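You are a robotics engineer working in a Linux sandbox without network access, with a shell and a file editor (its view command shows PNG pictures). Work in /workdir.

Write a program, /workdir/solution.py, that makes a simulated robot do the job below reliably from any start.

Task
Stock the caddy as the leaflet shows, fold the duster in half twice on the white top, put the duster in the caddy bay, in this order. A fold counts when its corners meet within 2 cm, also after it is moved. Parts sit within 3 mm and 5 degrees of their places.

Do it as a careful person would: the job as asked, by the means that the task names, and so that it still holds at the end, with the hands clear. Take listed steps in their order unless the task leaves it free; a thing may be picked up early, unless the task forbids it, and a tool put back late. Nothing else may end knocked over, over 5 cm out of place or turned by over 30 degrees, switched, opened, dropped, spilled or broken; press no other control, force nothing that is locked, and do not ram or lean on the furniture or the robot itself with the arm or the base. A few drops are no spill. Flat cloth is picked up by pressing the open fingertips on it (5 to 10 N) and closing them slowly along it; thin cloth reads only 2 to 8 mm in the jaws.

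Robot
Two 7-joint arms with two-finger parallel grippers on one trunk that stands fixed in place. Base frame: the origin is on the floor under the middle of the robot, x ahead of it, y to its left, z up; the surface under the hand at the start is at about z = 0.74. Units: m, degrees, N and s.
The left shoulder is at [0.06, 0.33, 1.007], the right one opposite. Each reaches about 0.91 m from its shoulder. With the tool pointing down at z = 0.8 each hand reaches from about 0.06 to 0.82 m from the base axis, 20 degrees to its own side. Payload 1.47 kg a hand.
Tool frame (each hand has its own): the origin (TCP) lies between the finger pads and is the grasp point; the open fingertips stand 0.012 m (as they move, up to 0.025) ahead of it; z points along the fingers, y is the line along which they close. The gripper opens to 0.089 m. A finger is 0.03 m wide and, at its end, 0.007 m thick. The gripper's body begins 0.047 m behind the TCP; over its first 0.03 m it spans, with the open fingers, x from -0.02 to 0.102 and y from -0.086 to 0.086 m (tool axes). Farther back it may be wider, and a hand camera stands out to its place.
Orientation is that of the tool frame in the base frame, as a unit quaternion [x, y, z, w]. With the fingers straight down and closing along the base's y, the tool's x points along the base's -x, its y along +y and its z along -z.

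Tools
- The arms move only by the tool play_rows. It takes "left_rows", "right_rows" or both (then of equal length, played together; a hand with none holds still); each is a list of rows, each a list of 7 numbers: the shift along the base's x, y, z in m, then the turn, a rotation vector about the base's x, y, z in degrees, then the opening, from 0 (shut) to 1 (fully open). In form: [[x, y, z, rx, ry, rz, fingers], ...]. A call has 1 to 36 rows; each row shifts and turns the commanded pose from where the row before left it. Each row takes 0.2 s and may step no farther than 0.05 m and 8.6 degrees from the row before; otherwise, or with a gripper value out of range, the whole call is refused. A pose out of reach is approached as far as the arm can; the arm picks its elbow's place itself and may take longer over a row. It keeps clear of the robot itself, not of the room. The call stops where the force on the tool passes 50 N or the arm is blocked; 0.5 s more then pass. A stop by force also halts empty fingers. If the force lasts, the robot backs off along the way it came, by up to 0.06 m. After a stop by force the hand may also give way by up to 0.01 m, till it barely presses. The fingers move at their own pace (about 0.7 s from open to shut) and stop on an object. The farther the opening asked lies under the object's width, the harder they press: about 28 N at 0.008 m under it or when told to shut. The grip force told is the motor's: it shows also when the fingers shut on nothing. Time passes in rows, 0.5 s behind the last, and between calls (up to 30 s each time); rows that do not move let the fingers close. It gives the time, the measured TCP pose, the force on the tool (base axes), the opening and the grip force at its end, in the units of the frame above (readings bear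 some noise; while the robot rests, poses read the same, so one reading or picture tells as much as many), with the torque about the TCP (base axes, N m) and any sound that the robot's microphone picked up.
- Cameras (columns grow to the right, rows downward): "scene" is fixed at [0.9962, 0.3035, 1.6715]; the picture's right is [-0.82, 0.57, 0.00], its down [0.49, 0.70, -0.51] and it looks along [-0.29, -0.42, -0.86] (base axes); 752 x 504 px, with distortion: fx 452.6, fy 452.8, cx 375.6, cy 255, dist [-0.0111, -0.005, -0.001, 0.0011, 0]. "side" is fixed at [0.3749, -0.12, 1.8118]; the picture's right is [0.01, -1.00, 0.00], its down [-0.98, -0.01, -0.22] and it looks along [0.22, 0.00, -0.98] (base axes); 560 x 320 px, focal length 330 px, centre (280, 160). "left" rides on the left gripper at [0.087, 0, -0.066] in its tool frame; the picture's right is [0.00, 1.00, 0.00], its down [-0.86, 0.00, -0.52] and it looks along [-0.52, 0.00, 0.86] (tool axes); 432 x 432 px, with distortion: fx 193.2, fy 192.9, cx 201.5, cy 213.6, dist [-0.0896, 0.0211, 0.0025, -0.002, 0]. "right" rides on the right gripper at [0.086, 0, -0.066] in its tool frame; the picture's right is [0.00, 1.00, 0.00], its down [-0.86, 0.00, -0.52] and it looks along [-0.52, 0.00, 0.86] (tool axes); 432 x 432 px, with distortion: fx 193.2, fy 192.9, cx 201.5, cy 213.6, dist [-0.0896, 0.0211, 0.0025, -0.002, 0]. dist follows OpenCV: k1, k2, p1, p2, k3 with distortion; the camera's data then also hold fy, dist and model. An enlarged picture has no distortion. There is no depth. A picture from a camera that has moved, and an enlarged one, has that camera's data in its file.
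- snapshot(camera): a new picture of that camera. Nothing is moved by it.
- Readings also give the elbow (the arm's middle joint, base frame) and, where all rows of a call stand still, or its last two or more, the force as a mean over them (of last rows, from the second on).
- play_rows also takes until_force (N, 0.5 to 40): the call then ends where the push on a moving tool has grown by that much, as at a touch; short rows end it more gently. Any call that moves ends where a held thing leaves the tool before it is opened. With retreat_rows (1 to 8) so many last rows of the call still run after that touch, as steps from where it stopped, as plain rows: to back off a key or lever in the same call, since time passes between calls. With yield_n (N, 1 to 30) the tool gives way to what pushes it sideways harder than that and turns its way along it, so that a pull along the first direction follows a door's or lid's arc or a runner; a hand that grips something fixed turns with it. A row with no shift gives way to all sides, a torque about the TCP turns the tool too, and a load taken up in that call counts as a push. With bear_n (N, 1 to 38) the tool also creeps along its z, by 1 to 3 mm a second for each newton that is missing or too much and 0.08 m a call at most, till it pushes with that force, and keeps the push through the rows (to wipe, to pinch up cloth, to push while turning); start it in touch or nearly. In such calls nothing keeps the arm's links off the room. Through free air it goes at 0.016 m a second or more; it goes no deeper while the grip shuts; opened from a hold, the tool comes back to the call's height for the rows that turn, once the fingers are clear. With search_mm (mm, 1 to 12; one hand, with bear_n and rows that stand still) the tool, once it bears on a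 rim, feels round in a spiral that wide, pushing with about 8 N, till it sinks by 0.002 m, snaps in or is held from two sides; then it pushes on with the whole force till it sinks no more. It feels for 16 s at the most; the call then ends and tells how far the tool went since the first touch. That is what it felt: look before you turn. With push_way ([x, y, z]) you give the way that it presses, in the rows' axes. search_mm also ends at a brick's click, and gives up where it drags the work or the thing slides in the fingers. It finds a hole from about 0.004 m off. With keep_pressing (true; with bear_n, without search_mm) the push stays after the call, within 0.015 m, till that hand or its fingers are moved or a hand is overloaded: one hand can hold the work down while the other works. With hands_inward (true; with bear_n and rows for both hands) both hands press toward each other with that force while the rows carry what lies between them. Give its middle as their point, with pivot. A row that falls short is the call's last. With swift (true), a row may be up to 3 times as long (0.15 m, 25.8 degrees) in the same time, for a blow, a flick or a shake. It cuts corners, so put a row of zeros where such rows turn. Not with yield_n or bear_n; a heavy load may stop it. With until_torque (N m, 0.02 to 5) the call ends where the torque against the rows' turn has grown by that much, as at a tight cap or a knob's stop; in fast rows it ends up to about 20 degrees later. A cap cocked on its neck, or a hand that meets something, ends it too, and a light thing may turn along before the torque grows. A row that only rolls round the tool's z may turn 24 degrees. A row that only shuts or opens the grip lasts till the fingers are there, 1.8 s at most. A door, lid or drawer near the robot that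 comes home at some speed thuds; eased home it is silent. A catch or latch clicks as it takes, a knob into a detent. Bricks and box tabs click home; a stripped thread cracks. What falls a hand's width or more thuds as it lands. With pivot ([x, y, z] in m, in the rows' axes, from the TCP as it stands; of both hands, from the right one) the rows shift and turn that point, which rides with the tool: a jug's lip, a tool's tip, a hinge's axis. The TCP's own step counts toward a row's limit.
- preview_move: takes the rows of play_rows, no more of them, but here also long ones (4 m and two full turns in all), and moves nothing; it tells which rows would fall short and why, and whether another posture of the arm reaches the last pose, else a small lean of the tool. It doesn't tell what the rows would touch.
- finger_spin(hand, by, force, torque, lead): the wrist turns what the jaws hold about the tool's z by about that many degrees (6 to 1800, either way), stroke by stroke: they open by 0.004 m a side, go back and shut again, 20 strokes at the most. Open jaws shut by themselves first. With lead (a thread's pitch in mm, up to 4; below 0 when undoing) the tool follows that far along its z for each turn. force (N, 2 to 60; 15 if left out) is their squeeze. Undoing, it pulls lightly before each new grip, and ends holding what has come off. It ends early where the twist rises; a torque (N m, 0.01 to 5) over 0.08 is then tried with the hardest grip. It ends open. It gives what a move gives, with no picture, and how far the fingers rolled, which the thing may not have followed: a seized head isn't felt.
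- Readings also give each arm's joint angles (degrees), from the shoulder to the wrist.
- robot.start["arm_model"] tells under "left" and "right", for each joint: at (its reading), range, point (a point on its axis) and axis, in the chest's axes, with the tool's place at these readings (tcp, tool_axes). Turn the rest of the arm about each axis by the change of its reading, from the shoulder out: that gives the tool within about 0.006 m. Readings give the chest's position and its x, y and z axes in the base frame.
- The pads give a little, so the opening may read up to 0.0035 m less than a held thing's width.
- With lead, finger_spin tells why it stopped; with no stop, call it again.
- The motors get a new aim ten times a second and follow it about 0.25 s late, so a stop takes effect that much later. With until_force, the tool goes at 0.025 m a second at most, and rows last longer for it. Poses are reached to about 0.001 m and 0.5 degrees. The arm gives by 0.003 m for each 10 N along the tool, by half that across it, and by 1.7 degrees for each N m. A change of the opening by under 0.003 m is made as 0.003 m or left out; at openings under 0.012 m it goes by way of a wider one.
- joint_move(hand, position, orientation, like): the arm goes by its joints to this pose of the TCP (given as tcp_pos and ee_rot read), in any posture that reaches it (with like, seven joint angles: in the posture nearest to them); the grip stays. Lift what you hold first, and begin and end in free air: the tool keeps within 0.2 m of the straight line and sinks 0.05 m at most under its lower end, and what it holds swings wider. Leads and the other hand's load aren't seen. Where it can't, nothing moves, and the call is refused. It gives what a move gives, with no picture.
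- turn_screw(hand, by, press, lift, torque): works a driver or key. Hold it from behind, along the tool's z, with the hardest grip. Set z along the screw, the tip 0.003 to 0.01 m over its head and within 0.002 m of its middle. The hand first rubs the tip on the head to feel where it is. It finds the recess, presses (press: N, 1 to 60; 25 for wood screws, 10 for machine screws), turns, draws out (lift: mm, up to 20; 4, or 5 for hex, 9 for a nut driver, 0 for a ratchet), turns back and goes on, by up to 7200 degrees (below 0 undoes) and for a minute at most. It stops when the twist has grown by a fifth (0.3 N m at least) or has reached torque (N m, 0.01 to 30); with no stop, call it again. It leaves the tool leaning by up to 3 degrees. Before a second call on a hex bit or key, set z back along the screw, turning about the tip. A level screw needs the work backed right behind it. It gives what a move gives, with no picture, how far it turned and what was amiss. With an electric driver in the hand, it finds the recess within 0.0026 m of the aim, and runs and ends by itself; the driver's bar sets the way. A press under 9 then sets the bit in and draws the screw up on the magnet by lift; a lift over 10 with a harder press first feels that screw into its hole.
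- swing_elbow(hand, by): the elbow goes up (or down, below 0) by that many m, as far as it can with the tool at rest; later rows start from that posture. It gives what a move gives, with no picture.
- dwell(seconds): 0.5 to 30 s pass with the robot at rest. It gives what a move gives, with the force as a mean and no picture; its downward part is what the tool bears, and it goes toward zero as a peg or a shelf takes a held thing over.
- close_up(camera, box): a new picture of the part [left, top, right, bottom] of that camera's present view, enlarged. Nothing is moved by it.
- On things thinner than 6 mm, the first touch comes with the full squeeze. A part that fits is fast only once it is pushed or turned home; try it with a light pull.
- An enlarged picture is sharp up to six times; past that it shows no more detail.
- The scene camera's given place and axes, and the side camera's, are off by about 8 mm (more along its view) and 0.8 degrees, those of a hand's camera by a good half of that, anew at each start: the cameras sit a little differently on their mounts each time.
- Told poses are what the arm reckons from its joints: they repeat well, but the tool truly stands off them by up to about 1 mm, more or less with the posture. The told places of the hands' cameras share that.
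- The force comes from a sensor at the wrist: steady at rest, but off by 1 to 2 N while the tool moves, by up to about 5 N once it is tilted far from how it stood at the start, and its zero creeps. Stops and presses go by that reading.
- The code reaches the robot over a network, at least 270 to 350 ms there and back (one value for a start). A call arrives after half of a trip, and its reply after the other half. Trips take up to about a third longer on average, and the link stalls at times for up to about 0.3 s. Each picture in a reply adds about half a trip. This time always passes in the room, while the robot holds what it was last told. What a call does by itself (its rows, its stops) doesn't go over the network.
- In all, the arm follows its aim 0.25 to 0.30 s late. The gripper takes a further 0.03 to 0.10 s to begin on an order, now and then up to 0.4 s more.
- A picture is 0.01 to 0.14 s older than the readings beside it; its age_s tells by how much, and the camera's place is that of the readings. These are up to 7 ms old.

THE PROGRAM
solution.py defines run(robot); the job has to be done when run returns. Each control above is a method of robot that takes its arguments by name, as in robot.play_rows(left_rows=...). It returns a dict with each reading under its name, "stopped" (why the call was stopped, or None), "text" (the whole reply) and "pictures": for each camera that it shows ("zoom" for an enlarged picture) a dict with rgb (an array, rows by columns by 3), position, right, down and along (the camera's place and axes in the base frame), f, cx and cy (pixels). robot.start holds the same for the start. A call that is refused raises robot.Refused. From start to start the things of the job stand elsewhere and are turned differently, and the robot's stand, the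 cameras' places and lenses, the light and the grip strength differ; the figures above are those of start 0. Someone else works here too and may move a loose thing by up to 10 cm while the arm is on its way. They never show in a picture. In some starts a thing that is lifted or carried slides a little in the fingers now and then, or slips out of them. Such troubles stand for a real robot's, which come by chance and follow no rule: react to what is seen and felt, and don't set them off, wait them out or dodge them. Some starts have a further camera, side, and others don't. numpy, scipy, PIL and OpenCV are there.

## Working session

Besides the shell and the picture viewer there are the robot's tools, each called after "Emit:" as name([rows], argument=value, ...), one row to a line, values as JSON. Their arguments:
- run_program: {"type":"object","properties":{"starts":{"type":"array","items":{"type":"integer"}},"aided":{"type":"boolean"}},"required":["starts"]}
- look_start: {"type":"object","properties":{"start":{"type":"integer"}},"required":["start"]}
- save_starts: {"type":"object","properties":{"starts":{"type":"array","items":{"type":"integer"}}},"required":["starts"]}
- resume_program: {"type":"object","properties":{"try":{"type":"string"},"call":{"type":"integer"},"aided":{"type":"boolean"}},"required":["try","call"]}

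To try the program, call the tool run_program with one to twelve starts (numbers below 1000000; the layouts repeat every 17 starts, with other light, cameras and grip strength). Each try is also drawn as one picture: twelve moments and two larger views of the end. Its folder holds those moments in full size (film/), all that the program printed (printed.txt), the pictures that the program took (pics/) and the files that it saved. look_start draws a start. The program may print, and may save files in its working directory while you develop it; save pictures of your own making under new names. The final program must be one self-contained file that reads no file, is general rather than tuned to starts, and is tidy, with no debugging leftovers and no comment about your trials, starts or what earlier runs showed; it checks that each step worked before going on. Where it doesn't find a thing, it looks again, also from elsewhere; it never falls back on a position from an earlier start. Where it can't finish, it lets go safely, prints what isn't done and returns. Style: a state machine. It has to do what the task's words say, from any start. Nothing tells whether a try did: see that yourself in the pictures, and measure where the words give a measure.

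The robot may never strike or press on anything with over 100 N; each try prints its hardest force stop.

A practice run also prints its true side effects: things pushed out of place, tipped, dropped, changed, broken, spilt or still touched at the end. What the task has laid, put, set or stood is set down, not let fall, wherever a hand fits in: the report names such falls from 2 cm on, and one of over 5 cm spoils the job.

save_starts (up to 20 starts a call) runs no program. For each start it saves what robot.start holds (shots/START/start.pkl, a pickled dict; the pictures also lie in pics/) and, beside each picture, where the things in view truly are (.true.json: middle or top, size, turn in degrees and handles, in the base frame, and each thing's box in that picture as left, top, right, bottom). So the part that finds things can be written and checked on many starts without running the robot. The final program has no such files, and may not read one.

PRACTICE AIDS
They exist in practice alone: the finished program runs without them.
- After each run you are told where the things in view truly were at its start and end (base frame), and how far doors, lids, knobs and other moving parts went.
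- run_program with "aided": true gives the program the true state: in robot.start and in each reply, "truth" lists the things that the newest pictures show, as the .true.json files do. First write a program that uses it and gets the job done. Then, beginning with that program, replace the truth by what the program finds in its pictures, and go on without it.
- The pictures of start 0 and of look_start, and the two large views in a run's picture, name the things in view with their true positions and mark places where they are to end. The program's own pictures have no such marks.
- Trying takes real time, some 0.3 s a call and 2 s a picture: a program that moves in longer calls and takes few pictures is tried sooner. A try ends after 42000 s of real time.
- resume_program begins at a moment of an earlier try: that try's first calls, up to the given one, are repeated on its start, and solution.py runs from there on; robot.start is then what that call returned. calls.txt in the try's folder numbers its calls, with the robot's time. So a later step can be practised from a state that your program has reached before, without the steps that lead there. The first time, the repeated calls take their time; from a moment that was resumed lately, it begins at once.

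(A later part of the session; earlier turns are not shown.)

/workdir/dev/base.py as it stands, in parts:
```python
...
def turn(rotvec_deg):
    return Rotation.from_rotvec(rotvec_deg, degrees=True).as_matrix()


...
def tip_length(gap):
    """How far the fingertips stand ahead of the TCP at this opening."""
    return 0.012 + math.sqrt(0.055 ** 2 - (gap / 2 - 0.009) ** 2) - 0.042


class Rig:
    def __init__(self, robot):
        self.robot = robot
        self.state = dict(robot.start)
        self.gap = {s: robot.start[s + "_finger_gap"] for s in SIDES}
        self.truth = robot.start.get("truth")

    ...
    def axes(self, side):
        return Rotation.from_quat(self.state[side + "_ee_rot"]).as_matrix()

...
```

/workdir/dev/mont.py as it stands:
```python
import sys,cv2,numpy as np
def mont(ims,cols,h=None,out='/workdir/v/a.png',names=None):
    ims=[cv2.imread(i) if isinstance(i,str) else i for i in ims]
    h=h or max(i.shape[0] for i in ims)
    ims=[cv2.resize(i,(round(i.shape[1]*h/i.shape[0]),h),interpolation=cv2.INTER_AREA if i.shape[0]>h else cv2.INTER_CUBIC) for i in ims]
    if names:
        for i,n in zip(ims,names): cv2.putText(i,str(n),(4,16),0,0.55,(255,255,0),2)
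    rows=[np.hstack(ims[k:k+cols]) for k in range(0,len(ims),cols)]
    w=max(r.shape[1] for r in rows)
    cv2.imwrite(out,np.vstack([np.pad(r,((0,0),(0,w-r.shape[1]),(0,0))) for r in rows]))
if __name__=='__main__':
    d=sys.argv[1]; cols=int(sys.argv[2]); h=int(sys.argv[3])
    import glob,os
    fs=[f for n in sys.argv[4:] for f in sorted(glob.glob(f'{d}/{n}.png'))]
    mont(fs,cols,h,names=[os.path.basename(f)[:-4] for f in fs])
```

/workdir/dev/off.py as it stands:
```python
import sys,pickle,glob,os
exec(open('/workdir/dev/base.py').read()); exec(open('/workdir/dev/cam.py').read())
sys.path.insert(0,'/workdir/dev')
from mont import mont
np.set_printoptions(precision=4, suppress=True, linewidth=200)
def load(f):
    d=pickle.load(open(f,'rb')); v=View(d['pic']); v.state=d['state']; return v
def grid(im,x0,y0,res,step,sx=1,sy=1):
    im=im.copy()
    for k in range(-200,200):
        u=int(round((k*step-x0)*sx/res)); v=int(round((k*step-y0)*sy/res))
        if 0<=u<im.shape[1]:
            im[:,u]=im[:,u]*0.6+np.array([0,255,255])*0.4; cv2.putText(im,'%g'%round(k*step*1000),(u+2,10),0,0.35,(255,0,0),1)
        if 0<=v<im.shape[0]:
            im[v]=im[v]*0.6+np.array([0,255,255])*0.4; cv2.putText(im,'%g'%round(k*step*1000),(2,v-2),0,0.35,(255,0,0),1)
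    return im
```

```bash
cd /workdir; ls runs; cut -c1-200 runs/005*/printed.txt | cut -c1-130; grep -c "out of reach" runs/00[567]*/printed.txt
```

```text
002_start7
003_start7
004_start7
005_start0
005_start20
005_start6
s t=7.1 real=5 | r [ 0.5103 -0.3002  1.0301] F[-0.3  0.9  0.7] g0.0887/0 J[-140   30  147  141  -32   38   27] None ["right joints
s t=10.0 real=7 | r [ 0.4993 -0.0504  1.    ] F[-0.3  0.6  1. ] g0.0887/0 J[-114    7  152  127  -34   40   61] None ["right joint
s t=12.3 real=9 | r [ 0.6407 -0.1203  0.9996] F[-0.3  0.8  0.8] g0.0887/0 J[-120  -12  140  111   -7   32   27] None ["right joint
c t=15.7 real=11 | r [ 0.7702 -0.3742  0.8631] F[-0.3  0.7  1. ] g0.0887/0 J[-154  -44  144   92   52   28  -37] None ["right join
c t=18.9 real=13 | r [ 0.8005 -0.4409  0.8629] F[0.4 1.1 1.1] g0.0887/0 J[-175  -65  133   53   74   75  -90] None ["right joints 
c t=21.4 real=15 | r [ 0.7566 -0.4937  0.8645] F[-0.2  2.2  0.4] g0.0887/0 J[-175  -64  123   74  106   90 -114] None ["right join
c t=24.6 real=17 | r [ 0.6772 -0.3747  0.8965] F[-0.9  1.6  0.5] g0.0887/0 J[-118  -42  111  121  131   30 -102] None ["right join
c t=28.4 real=20 | r [ 0.7558 -0.2562  0.8648] F[-1.3  1.7 -0.9] g0.0887/0 J[-112  -94   92   87   55   44   49] None ["right join
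c t=30.9 real=22 | r [ 0.8008 -0.3092  0.8637] F[-0.6  0.7  0.3] g0.0887/0 J[-136  -78  101   64   57   60   37] None ["right join
c t=34.1 real=24 | r [ 0.7886 -0.3748  0.8465] F[-0.2  0.3  0.9] g0.0887/0 J[-147  -64  118   74   68   56  -35] None ["right join
h t=38.7 real=27 | r [ 0.47   -0.2196  0.8487] F[0.1 0.6 1.4] g0.0887/0 J[-58 -26  84 151  88  16 -65] None ["right joints allow a
h t=40.7 real=29 | r [ 0.5382 -0.1956  0.8498] F[-0.3  0.4  1.2] g0.0887/0 J[-82 -30 104 138  85  21 -63] None ["right joints allo
h t=42.8 real=30 | r [ 0.4873 -0.1045  0.8496] F[0.  0.4 1.1] g0.0887/0 J[-67 -26 102 141  84  18 -63] None ["right joints allow a
h t=45.1 real=32 | r [ 0.5883 -0.0165  0.8492] F[-0.4  0.9  1.2] g0.0887/0 J[-90 -45 117 114  80  32 -52] None ["right joints allo
h t=47.5 real=33 | r [ 0.6583 -0.129   0.8503] F[0.1 1.4 0.7] g0.0887/0 J[-104  -49  115  110   81   36  -51] None ["right joints 
h t=50.1 real=35 | r [ 0.4794 -0.1651  0.8489] F[0.1 1.2 1.1] g0.0887/0 J[-62 -24  93 147  86  16 -65] None ["right joints allow a
h t=52.6 real=37 | r [ 0.6367 -0.075   0.8497] F[-0.3  0.6  1. ] g0.0887/0 J[-100  -47  117  110   80   34  -52] None ["right join
h t=54.9 real=38 | r [ 0.5678 -0.1356  0.8501] F[-1.   1.1  0.7] g0.0887/0 J[-88 -36 110 129  82  26 -58] None ["right joints allo
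h t=57.0 real=40 | r [ 0.5077 -0.0444  0.8491] F[-0.1  0.8  1.1] g0.0887/0 J[-75 -32 111 131  82  23 -60] None ["right joints allo
h t=59.6 real=41 | r [ 0.6223 -0.2039  0.8503] F[-0.3  0.3  1. ] g0.0887/0 J[-101  -42  112  122   82   30  -57] None ["right join
s t=7.2 real=4 | r [ 0.5105 -0.3002  1.0306] F[-0.2 -0.1  0.2] g0.0889/0 J[ 36 -29 -30 141 -29  37  26] None ["right joints allow 
s t=10.3 real=6 | r [ 0.4992 -0.0503  0.9998] F[ 0.  -0.2  0.2] g0.0889/0 J[ 42  -6  -4 127 -30  38  58] None ["right joints allow
s t=12.9 real=8 | r [ 0.6399 -0.1207  0.9996] F[ 0.2 -0.5  0.4] g0.0889/0 J[ 32  10 -11 111 -17  33  34] None ["right joints allow
c t=16.3 real=10 | r [ 0.7706 -0.3742  0.863 ] F[0. 0. 0.] g0.0889/0 J[ -1  37  -2  95  10  18 -12] None ["right joints allow a tu
c t=19.5 real=12 | r [ 0.8002 -0.4407  0.8629] F[0.1 0.1 0.5] g0.0889/0 J[-28  58  24  57   9  55 -71] None ["right joints allow a
c t=22.2 real=14 | r [ 0.7572 -0.494   0.8648] F[0.4 0.5 1.1] g0.0889/0 J[-53  58  42  77  28  46 -98] None ["right joints allow a
c t=25.4 real=16 | r [ 0.6763 -0.3751  0.8968] F[ 0.1 -0.1  0.2] g0.0889/0 J[-61  65  83 123  48 -53 -92] None ["right joints allo
c t=30.4 real=19 | r [ 0.7568 -0.2567  0.8648] F[ 0.  -0.1 -0.1] g0.0889/0 J[ 68  90 -84  88  51  40  50] None ["right joints allo
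c t=33.1 real=21 | r [ 0.8009 -0.309   0.8626] F[ 0.2 -0.1 -0.2] g0.0889/0 J[ 43  76 -74  64  52  58  39] None ["right joints allo
c t=36.3 real=23 | r [ 0.7891 -0.3745  0.8464] F[0.1 0.1 0.3] g0.0889/0 J[ 30  61 -56  74  62  53 -33] None ["right joints allow a
h t=41.0 real=26 | r [ 0.4879 -0.2101  0.849 ] F[ 0.5 -0.4  0. ] g0.0889/0 J[116  11 -89 149  73   4 -58] None ["right joints allo
h t=43.3 real=28 | r [ 0.5938 -0.1822  0.8498] F[0.5 0.2 0. ] g0.0889/0 J[ 80  31 -62 127  77  20 -57] None ["right joints allow a
h t=46.1 real=30 | r [0.6255 0.0308 0.8493] F[0.  0.1 0.3] g0.0889/0 J[ 78  47 -53 101  70  30 -45] None ["right joints allow a tu
h t=48.8 real=31 | r [ 0.7072 -0.122   0.8501] F[0.1 0.1 0.2] g0.0889/0 J[ 63  49 -54  99  71  33 -44] None ["right joints allow a
h t=51.0 real=33 | r [ 0.7031 -0.2033  0.8494] F[0.2 0.3 0.2] g0.0889/0 J[ 61  46 -56 105  73  31 -47] None ["right joints allow a
h t=53.5 real=35 | r [ 0.6487 -0.0928  0.8499] F[0.4 0.2 0.5] g0.0889/0 J[ 73  42 -55 110  72  28 -49] None ["right joints allow a
h t=56.0 real=37 | r [ 0.5385 -0.1471  0.8496] F[0.3 0.2 0.3] g0.0889/0 J[ 92  23 -64 136  76  14 -58] None ["right joints allow a
h t=58.0 real=38 | r [ 0.4829 -0.1524  0.8495] F[0.3 0.3 0.2] g0.0889/0 J[109   9 -76 148  69   2 -55] None ["right joints allow a
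h t=60.4 real=40 | r [ 0.5692 -0.0486  0.8487] F[0.3 0.1 0.3] g0.0889/0 J[ 87  34 -56 122  73  21 -52] None ["right joints allow a
h t=63.5 real=42 | r [ 0.7621 -0.1703  0.8495] F[-0.1  0.   0.4] g0.0889/0 J[ 53  56 -54  88  70  38 -40] None ["right joints allo
s t=7.3 real=5 | r [ 0.5101 -0.3003  1.0308] F[-0.6  0.8  0. ] g0.0889/0 J[ 28 -27 -22 142 -23  36  21] None ["right joints allow 
s t=10.3 real=7 | r [ 0.4999 -0.0496  0.9997] F[-0.6  0.6 -0.1] g0.0889/0 J[ 34  -6   3 127 -29  38  57] None ["right joints allow
s t=12.7 real=9 | r [ 0.6405 -0.1211  0.9996] F[-0.6  0.5  0. ] g0.0889/0 J[ 26  10  -4 110 -19  33  36] None ["right joints allow
c t=16.1 real=11 | r [ 0.7698 -0.3739  0.8634] F[-0.9  0.8  0. ] g0.0889/0 J[-7 36  3 96  1 18 -5] None ["right joints allow a tur
c t=19.3 real=13 | r [ 0.8006 -0.441   0.8623] F[-1.3  0.7 -0.7] g0.0889/0 J[-31  60  31  57   1  55 -68] None ["right joints allo
c t=21.9 real=15 | r [ 0.7573 -0.4931  0.8654] F[-2.5  1.1 -0.7] g0.0889/0 J[-56  61  48  77  20  44 -94] None ["right joints allo
c t=25.1 real=17 | r [ 0.676  -0.3748  0.8966] F[-1.7  1.5  0.1] g0.0889/0 J[-59  53  75 126  46 -45 -79] None ["right joints allo
c t=29.9 real=20 | r [ 0.7567 -0.2567  0.866 ] F[-0.4  1.   1.6] g0.0889/0 J[ 68  89 -84  88  49  40  52] None ["right joints allo
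c t=32.5 real=21 | r [ 0.8009 -0.3088  0.862 ] F[0.  0.5 0.7] g0.0889/0 J[ 43  74 -73  66  50  56  38] None ["right joints allow a
c t=35.7 real=23 | r [ 0.7891 -0.3758  0.8464] F[-0.6  0.6 -0.3] g0.0889/0 J[ 30  61 -56  74  61  53 -33] None ["right joints allo
h t=40.4 real=27 | r [ 0.482  -0.2221  0.8493] F[-0.9  0.7 -0.2] g0.0889/0 J[124  10 -98 151  73   3 -58] None ["right joints allo
h t=42.4 real=28 | r [ 0.5281 -0.2268  0.8501] F[-1.   0.8 -0.2] g0.0889/0 J[ 88  13 -66 143  70   6 -56] None ["right joints allo
h t=44.8 real=30 | r [ 0.6111 -0.0926  0.8489] F[-1.3  0.8 -0.5] g0.0889/0 J[ 76  34 -52 118  70  22 -50] None ["right joints allo
h t=47.1 real=32 | r [0.6329 0.0101 0.8495] F[-1.1  0.9 -0.4] g0.0889/0 J[ 74  44 -49 103  66  27 -44] None ["right joints allow a
h t=49.9 real=34 | r [ 0.6326 -0.161   0.8502] F[-1.1  1.  -0.3] g0.0889/0 J[ 70  34 -53 119  71  21 -51] None ["right joints allo
h t=52.6 real=35 | r [ 0.5258 -0.1582  0.8491] F[-1.2  0.8 -0.4] g0.0889/0 J[ 89  16 -60 140  71   8 -56] None ["right joints allo
h t=54.6 real=37 | r [ 0.5833 -0.1468  0.8492] F[-1.2  0.9 -0.4] g0.0889/0 J[ 78  27 -56 128  71  17 -53] None ["right joints allo
h t=57.1 real=39 | r [ 0.6463 -0.0404  0.8504] F[-1.2  1.1 -0.4] g0.0889/0 J[ 72  42 -50 106  67  26 -45] None ["right joints allo
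h t=59.3 real=40 | r [ 0.5332 -0.0578  0.8496] F[-1.2  1.  -0.3] g0.0889/0 J[ 88  24 -54 130  70  14 -54] None ["right joints allo
h t=61.9 real=42 | r [ 0.5959 -0.2143  0.8498] F[-1.1  1.  -0.1] g0.0889/0 J[ 73  27 -57 129  73  17 -55] None ["right joints allo
runs/005_start0/printed.txt:0
runs/005_start20/printed.txt:0
runs/005_start6/printed.txt:0
```

```bash
cd /workdir/dev; python3 - <<'E'
exec(open('/workdir/dev/off.py').read())
ims=[]
for s in [0,6,20]:
    d=f'/workdir/runs/005_start{s}/'
    ims+=[d+n+'.png' for n in ['sv1','hv1','hv6','hv9']]
mont(ims,4,360)
E
```

```text
(no output)
```

View /workdir/v/a.png

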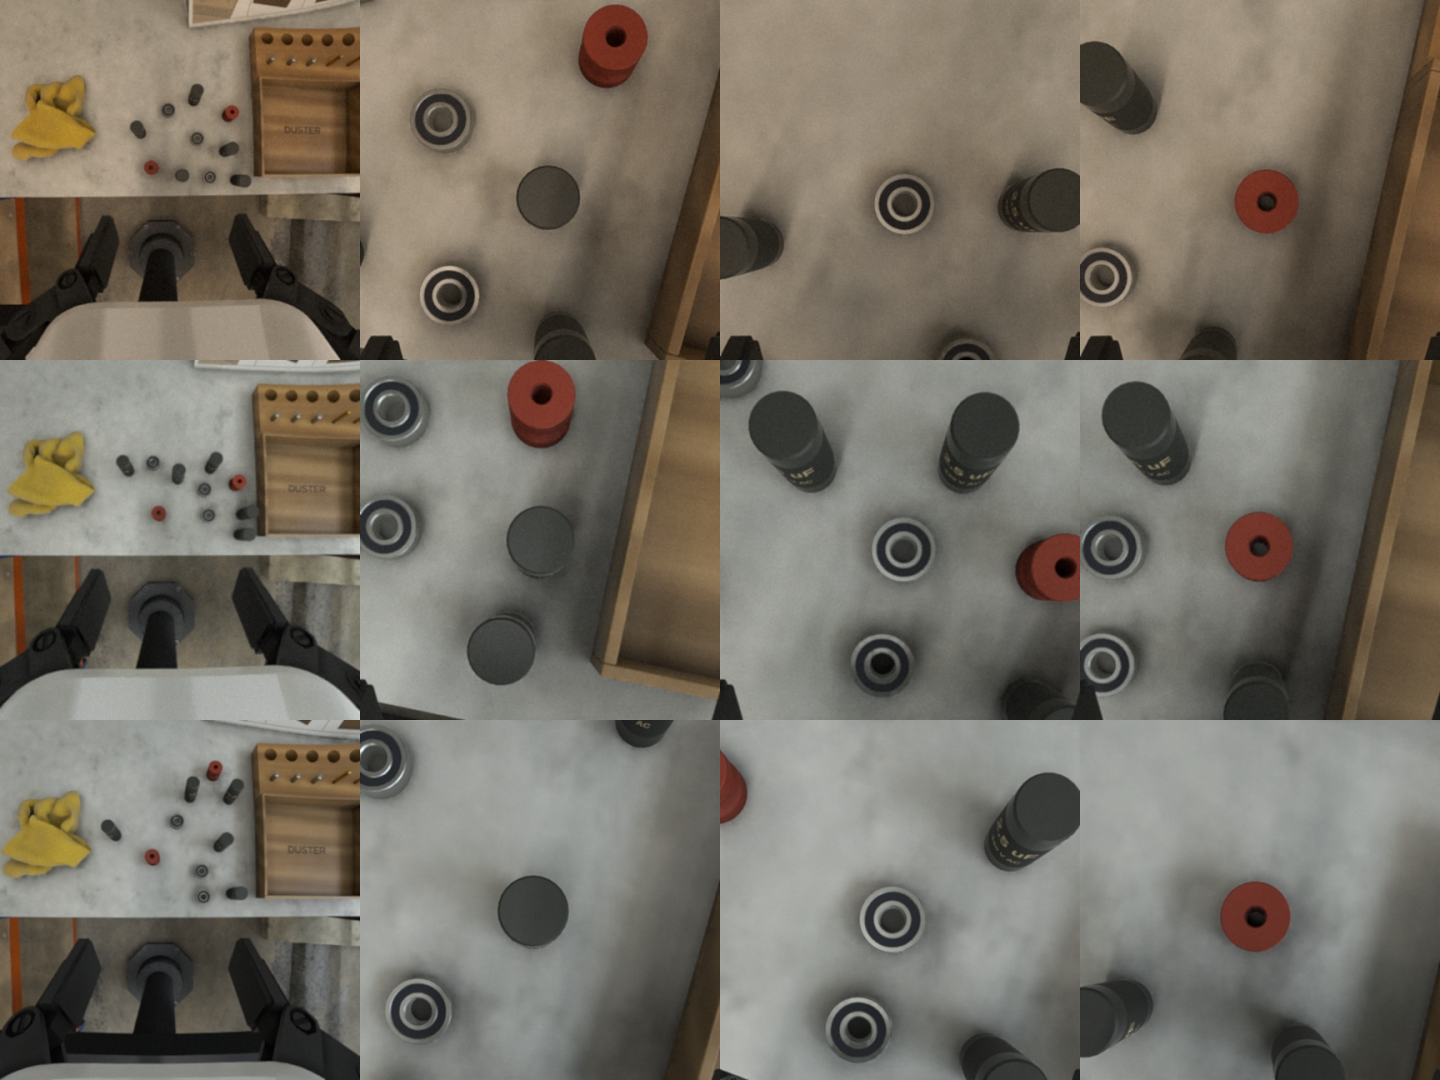

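```bash
cd /workdir/dev; cat > cam.py <<'E'


# ---------------------------------------------------------------- pictures

CAMERA_AT = np.array([0.0865, 0.0, -0.066])
CAMERA_AXES = np.array([[0.0, -0.855, -0.519], [1.0, 0.0, 0.0], [0.0, -0.519, 0.855]])


class View:
    """A hand camera's picture, with the geometry and the colour measures that go with it."""

    def __init__(self, picture, gap, white=None, mount=np.zeros(6)):
        self.rgb = np.ascontiguousarray(picture["rgb"])
        u, _, vt = np.linalg.svd(np.column_stack([picture["right"], picture["down"], picture["along"]]))
        self.told = np.array(picture["position"], float), u @ vt
        self.K = np.array([[picture["f"], 0, picture["cx"]], [0, picture.get("fy", picture["f"]), picture["cy"]],
                           [0, 0, 1.0]])
        self.dist = np.array(picture.get("dist", np.zeros(5)), float)
        self.gap = gap
        self.remount(mount)
        smooth = cv2.GaussianBlur(self.rgb.astype(np.float32), (0, 0), 0.8) + 2.0
        self.white = white_of(smooth) if white is None else white
        r, g, b = np.moveaxis(smooth / self.white.astype(np.float32), -1, 0)
        self.light = np.log((r + g + b) / 3)
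        self.warm = (r - b) / (r + b)
        self.red = (r - g) / (r + g)
        self.yellow = (g - b) / (g + b) - self.red

    def remount(self, mount):
        """Corrects the told camera by a shift (m) and a turn (degrees) in its own axes."""
        self.centre = self.told[0] + self.told[1] @ mount[:3]
        self.axes = self.told[1] @ turn(mount[3:])

    def project(self, points):
        q = (np.asarray(points, float) - self.centre) @ self.axes
        depth = np.maximum(q[..., 2], 1e-4)
        x, y = q[..., 0] / depth, q[..., 1] / depth
        k1, k2, p1, p2, k3 = self.dist
        r2 = np.minimum(x * x + y * y, 4.0)
        s = 1 + r2 * (k1 + r2 * (k2 + r2 * k3))
        u = x * s + 2 * p1 * x * y + p2 * (r2 + 2 * x * x)
        v = y * s + p1 * (r2 + 2 * y * y) + 2 * p2 * x * y
        return np.stack([self.K[0, 0] * u + self.K[0, 2], self.K[1, 1] * v + self.K[1, 2]], -1)

    def own_rays(self, pixels):
        px = np.asarray(pixels, float)
        stop = (cv2.TERM_CRITERIA_COUNT, 20, 0)
        xy = cv2.undistortPointsIter(px.reshape(-1, 1, 2), self.K, self.dist, None, None, stop).reshape(px.shape)
        return np.concatenate([xy, np.ones(px.shape[:-1] + (1,))], -1)

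    def on_level(self, own_rays, z):
        d = own_rays @ self.axes.T
        return self.centre + d * ((z - self.centre[2]) / d[..., 2])[..., None]

    def clear(self, points, margin=0.002):
        """Which points lie in the picture and are not hidden by the camera's own gripper."""
        px = self.project(points)
        rows, columns = self.rgb.shape[:2]
        ok = (px[..., 0] > 1) & (px[..., 0] < columns - 2) & (px[..., 1] > 1) & (px[..., 1] < rows - 2)
        eye = CAMERA_AT + CAMERA_AXES @ ((self.centre - self.told[0]) @ self.told[1])
        way = ((np.asarray(points) - self.centre) @ self.told[1] @ CAMERA_AXES.T).astype(np.float32)
        way[np.abs(way) < 1e-9] = 1e-9
        half, tip = self.gap / 2, tip_length(self.gap)
        boxes = [((-0.04, -0.058, -0.16), (0.034, 0.058, -0.041))]
        for s in (1, -1):
            boxes += [((-0.015, s * half, tip - 0.045), (0.015, s * (half + 0.007), tip)),
                      ((-0.016, s * half, tip - 0.06), (0.016, s * (half + 0.018), tip - 0.013)),
                      ((-0.017, s * half, tip - 0.1), (0.017, s * (half + 0.05), tip - 0.04))]
        for a, b in boxes:
            near = (np.minimum(a, b) - margin - eye).astype(np.float32) / way
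            far = (np.maximum(a, b) + margin - eye).astype(np.float32) / way
            enter, leave = np.minimum(near, far).max(-1), np.maximum(near, far).min(-1)
            ok &= ~((enter < leave) & (enter < 1) & (leave > 0))
        return ok

    def sample(self, image, points):
        px = self.project(points).astype(np.float32)
        return cv2.remap(image, px[..., 0], px[..., 1], cv2.INTER_LINEAR, borderMode=cv2.BORDER_REPLICATE)

    def edges(self, image, points, normals, reach, width=0.0006):
        """Along each normal, the offset at which the image rises most steeply, and by how much."""
        offsets = np.linspace(-reach, reach, 41)
        lines = points[:, None] + normals[:, None] * offsets[:, None]
        rise = self.sample(image, lines + normals[:, None] * width) - self.sample(image, lines - normals[:, None] * width)
        best = np.clip(rise.argmax(1), 1, 39)
        a, b, c = (rise[np.arange(len(best)), best + k] for k in (-1, 0, 1))
        found = offsets[best] + np.clip(0.5 * (a - c) / np.minimum(a - 2 * b + c, -1e-9), -1, 1) * reach / 20
        seen = (b >= a) & (b >= c) & self.clear(points + normals * (found[:, None] + 2 * width))
        return found, np.where(seen, b, 0.0)


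def white_of(rgb):
    """The colour of the white top, which fills much of a picture taken from above."""
    px = rgb[:rgb.shape[0] // 2].reshape(-1, 3)
    px = px[(px.max(1) - px.min(1)) < 0.33 * px.max(1)]
    low, high = np.percentile(px.sum(1), [45, 85])
    return np.median(px[(px.sum(1) >= low) & (px.sum(1) <= high)], axis=0)


class Plan:
    """A raster over a level rectangle: rows run along x, columns along y."""

    def __init__(self, low, high, step):
        self.low, self.step = np.array(low[:2], float), step
        self.xy = np.stack(np.meshgrid(np.arange(low[0], high[0], step), np.arange(low[1], high[1], step),
                                       indexing="ij"), -1)
        self.shape = self.xy.shape[:2]

    def at(self, z):
        return np.concatenate([self.xy, np.full(self.shape + (1,), z)], -1)

    def place(self, cells):
        return self.low + np.asarray(cells, float) * self.step

    def cell(self, places):
        return (np.asarray(places, float)[..., :2] - self.low) / self.step

    def read(self, image, places):
        cells = self.cell(places)
        return ndimage.map_coordinates(image.astype(np.float32), np.moveaxis(cells, -1, 0), order=1, mode="nearest")


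def spokes(count):
    angles = (np.arange(count) + 0.5) * 2 * math.pi / count
    return np.column_stack([np.cos(angles), np.sin(angles), np.zeros(count)])
E
cat > off.py <<'E'
import sys,pickle,glob,os,json
for _f in ['base','cam','caddy','parts','cloth']:
    if os.path.exists(f'/workdir/dev/{_f}.py'): exec(open(f'/workdir/dev/{_f}.py').read())
sys.path.insert(0,'/workdir/dev')
from mont import mont
np.set_printoptions(precision=4, suppress=True, linewidth=200)
def load(f,side='right',white=None,mount=np.zeros(6)):
    d=pickle.load(open(f,'rb')); v=View(d['pic'],d['state'][side+'_finger_gap'],white,mount); v.state=d['state']; return v
def grid(im,x0,y0,res,step,sx=1,sy=1):
    im=im.copy()
    for k in range(-200,200):
        u=int(round((k*step-x0)*sx/res)); v=int(round((k*step-y0)*sy/res))
        if 0<=u<im.shape[1]:
            im[:,u]=im[:,u]*0.6+np.array([0,255,255])*0.4; cv2.putText(im,'%g'%round(k*step*1000),(u+2,10),0,0.35,(255,0,0),1)
        if 0<=v<im.shape[0]:
            im[v]=im[v]*0.6+np.array([0,255,255])*0.4; cv2.putText(im,'%g'%round(k*step*1000),(2,v-2),0,0.35,(255,0,0),1)
    return im
def gray(a,lo,hi): return cv2.cvtColor(np.clip((a-lo)/(hi-lo)*255,0,255).astype(np.uint8),cv2.COLOR_GRAY2BGR)
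E
cat > t1.py <<'E'
exec(open('/workdir/dev/off.py').read())
def model(d):
    pitch,rad,front,half=d
    S=spokes(32); P=[];N=[];K=[]
    for k in range(-2,3):
        P+=list(np.array([0,k*pitch,0])+rad*S); N+=list(S); K+=[0]*32
    for b in np.linspace(-0.11,0.11,40): P.append([front,b,0]);N.append([-1,0,0]);K.append(1)
    for a in np.linspace(-0.08,0.02,20):
        for s in(1,-1): P.append([a,s*half,0]);N.append([0,-s,0]);K.append(1)
    return np.array(P,float),np.array(N,float),np.array(K)
for s in [0,6,20]:
    d=f'/workdir/runs/005_start{s}/'
    w=load(d+'sv1.pkl').white
    V=[load(d+f'cal{i}.pkl',white=w) for i in range(7)]
    x=np.r_[np.zeros(6),0.8565,-0.375,0.768,0, 0.048,0.0141,0.026,0.125]
    def world(x):
        P,N,K=model(x[10:]); R=turn([0,0,x[9]]); return P@R.T+x[6:9],N@R.T,K
    for reach in [0.012,0.008,0.004,0.002,0.0015]:
        P,N,K=world(x); obs=[]
        for v in V:
            v.remount(x[:6])
            f0,s0=v.edges(v.light,P,N,reach); f1,s1=v.edges(v.warm,P,N,reach)
            f=np.where(K,f1,f0); st=np.where(K,s1,s0)
            ok=(st>0.06)&((K==0)|(((v.centre-P)*N).sum(1)>0))
            obs.append((ok,v.own_rays(v.project(P+N*f[:,None])[ok])))
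        def res(y):
            P,N,K=world(y); out=[]
            for v,(ok,r) in zip(V,obs):
                v.remount(y[:6]); out.append(((v.on_level(r,y[8])-P[ok])*N[ok]).sum(1)/(reach/6))
            return np.concatenate(out+[y[:3]/0.004,y[3:6]/0.5,(y[10:]-[0.048,0.0141,0.026,0.125])/(1e-5 if reach>0.003 else 0.01)])
        o=optimize.least_squares(res,x,loss='cauchy',x_scale=np.r_[[1e-3]*3,[0.2]*3,[1e-3]*3,0.2,[1e-3]*4]); x=o.x
    print(s,w,x[:3]*1e3,x[3:6],x[6:10],x[10:]*1e3,np.median(abs(o.fun))*reach/6*1e3,[int(a.sum()) for a,_ in obs])
    np.save(d+'mount.npy',x[:6])
v=load(d+'sv1.pkl',mount=x[:6]); pl=Plan([0.4,-0.55],[1.0,0.4],0.002); P=pl.at(0.76)
ims=[v.sample(v.rgb,P)[:,:,::-1]*v.clear(P)[...,None],gray(v.sample(v.warm,P),0,1),gray(v.sample(v.red,P),0,0.5),gray(v.sample(v.yellow,P),-0.2,0.8)]
P=Plan([0.72,-0.52],[0.9,-0.23],0.0006).at(0.768)
for i in (2,4):
    v=V[i]; v.remount(x[:6]); ims.append((v.sample(v.rgb,P)[:,:,::-1]*(0.4+0.6*v.clear(P)[...,None])).astype(np.uint8))
mont([i[::-1,::-1].copy() for i in ims],3)
v=load(d+'sv1.pkl',mount=x[:6])
for n,p in dict(wood=[0.65,-0.3,0.746],block=[0.83,-0.3,0.768],cloth=[0.62,0.22,0.78],bob=[0.632,-0.019,0.766],cap=[0.653,-0.166,0.792],table=[0.8,0,0.74]).items():
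    print(n,[round(float(v.sample(getattr(v,c),np.array([[p]]))[0,0]),2) for c in('light','warm','red','yellow')])
E
python3 t1.py
```

```text
0 [162.5417 147.9093 127.7708] [-3.67   -5.2796 -9.8607] [-0.2695 -0.081   0.3675] [ 0.8562 -0.3736  0.7683  0.2516] [ 47.7499  13.6975  26.0457 123.7693] 0.17728739109804964 [236, 233, 238, 240, 218, 224, 238]
6 [159.3109 161.6006 154.6657] [-3.2505  3.2215  1.5604] [0.4322 0.355  0.3227] [ 0.856  -0.3748  0.7689  0.2668] [ 47.7515  13.6229  25.8971 123.7702] 0.20297155909833248 [230, 227, 235, 238, 211, 215, 222]
20 [155.1625 158.2342 153.5923] [ 0.7896 -2.786   9.6756] [0.0874 0.5239 0.4783] [ 0.8543 -0.3758  0.768  -0.4161] [ 47.2251  13.5443  25.8138 122.6769] 0.26411293516577045 [228, 217, 234, 199, 234, 213, 209]
wood [-0.28, 0.23, 0.1, 0.03]
block [-0.41, 0.32, 0.13, 0.07]
cloth [-0.26, 0.47, 0.09, 0.31]
bob [-0.74, 0.4, 0.33, -0.25]
cap [-0.98, 0.0, -0.01, 0.02]
table [0.03, -0.0, -0.0, 0.0]
```

View /workdir/v/a.png

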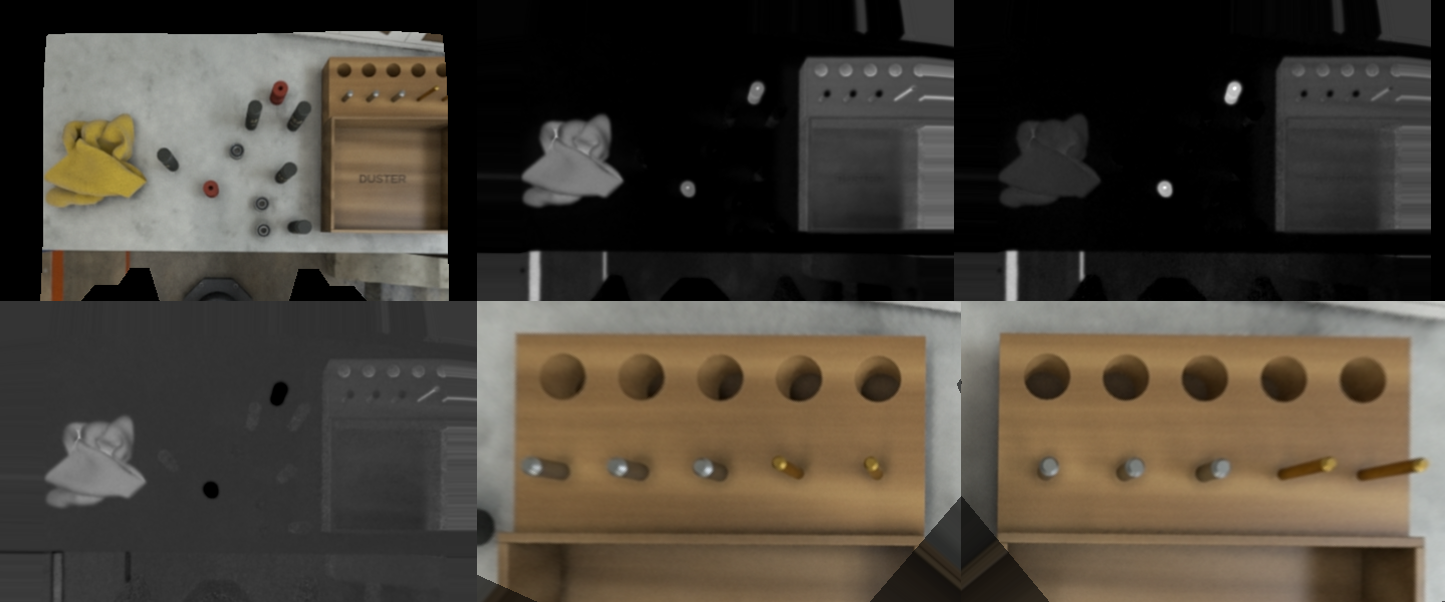

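```bash
cd /workdir/dev; sed -i 's|self.light = np.log((r + g + b) / 3)|self.light = (r + g + b) / 3|' cam.py; sed -i 's/st>0.06/st>np.where(K,0.05,0.025)/; s/(1e-5 if reach>0.003 else 0.01)/(1e-5 if reach>0.003 else np.array([1e-6,0.01,0.01,0.01]))/' t1.py; sed -i '/^v=load(d+.sv1.pkl.,mount=x/,$d' t1.py; cat >> t1.py <<'E'
    # heights by photo-consistency
    for v in V: v.remount(x[:6])
    R=turn([0,0,x[9]])
    def best(a,b,zs,ra,rb,ch='light'):
        pl=Plan([a-ra,b-rb],[a+ra,b+rb],0.0003); out=[]
        for z in zs:
            P=pl.at(z-x[8])@R.T+x[6:9]
            I=np.array([v.sample(getattr(v,ch),P) for v in V if v.clear(P[::5,::5]).mean()>0.95])
            I=I-I.mean((1,2),keepdims=True); I/=I.std((1,2),keepdims=True); out.append(I.mean(0).var())
        z=zs[int(np.argmax(out))]; return z
    zs=np.arange(0.77,0.805,0.0005)
    print('  steel',[round(best(-0.058,b,zs,0.007,0.007,'warm')-x[8],4) for b in(0.096,0.048,0)],'brass',[round(best(-0.058,b,zs,0.005,0.005)-x[8],4) for b in(-0.096,-0.048)],'wall',round(best(-0.099,0,np.arange(0.765,0.785,0.0005),0.006,0.04)-x[8],4))
ims=[]
for h in(0,0.008,0.018,0.03):
    P=Plan([-0.11,-0.13],[-0.04,0.13],0.0002).at(h)@R.T+x[6:9]
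    W=np.array([v.clear(P) for v in V])[...,None]
    im=((np.array([v.sample(v.rgb,P) for v in V])*W).sum(0)/np.maximum(W.sum(0),1)).astype(np.uint8)
    ims.append(grid(im,-0.13,-0.11,0.0002,0.01)[50:,:,::-1])
mont(ims,1)
E
python3 t1.py
```

```text
0 [162.5417 147.9093 127.7708] [ -3.7535  -4.9201 -11.099 ] [-0.243  -0.0788  0.392 ] [ 0.8561 -0.3736  0.7684  0.2395] [ 47.9999  14.0239  26.2774 124.4614] 0.15909370919475327 [237, 236, 240, 240, 219, 230, 240]
  steel [np.float64(0.0156), np.float64(0.0151), np.float64(0.0151)] brass [np.float64(0.0016), np.float64(0.0016)] wall 0.0081
6 [159.3109 161.6006 154.6657] [-3.1263  3.3653  1.0815] [0.4319 0.3398 0.2536] [ 0.8559 -0.3748  0.7689  0.3174] [ 47.8381  13.921   26.1126 124.0692] 0.1873425822649616 [237, 233, 240, 240, 219, 222, 230]
  steel [np.float64(0.0151), np.float64(0.0146), np.float64(0.0146)] brass [np.float64(0.0011), np.float64(0.0011)] wall 0.0076
20 [155.1625 158.2342 153.5923] [ 0.5905 -2.9061  9.3103] [0.0363 0.544  0.6202] [ 0.8543 -0.3758  0.7678 -0.5611] [ 47.2966  13.7991  25.9547 123.0116] 0.2592412523033458 [234, 229, 240, 217, 236, 223, 215]
  steel [np.float64(0.0147), np.float64(0.0147), np.float64(0.0152)] brass [np.float64(0.0022), np.float64(0.0022)] wall 0.0077
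```

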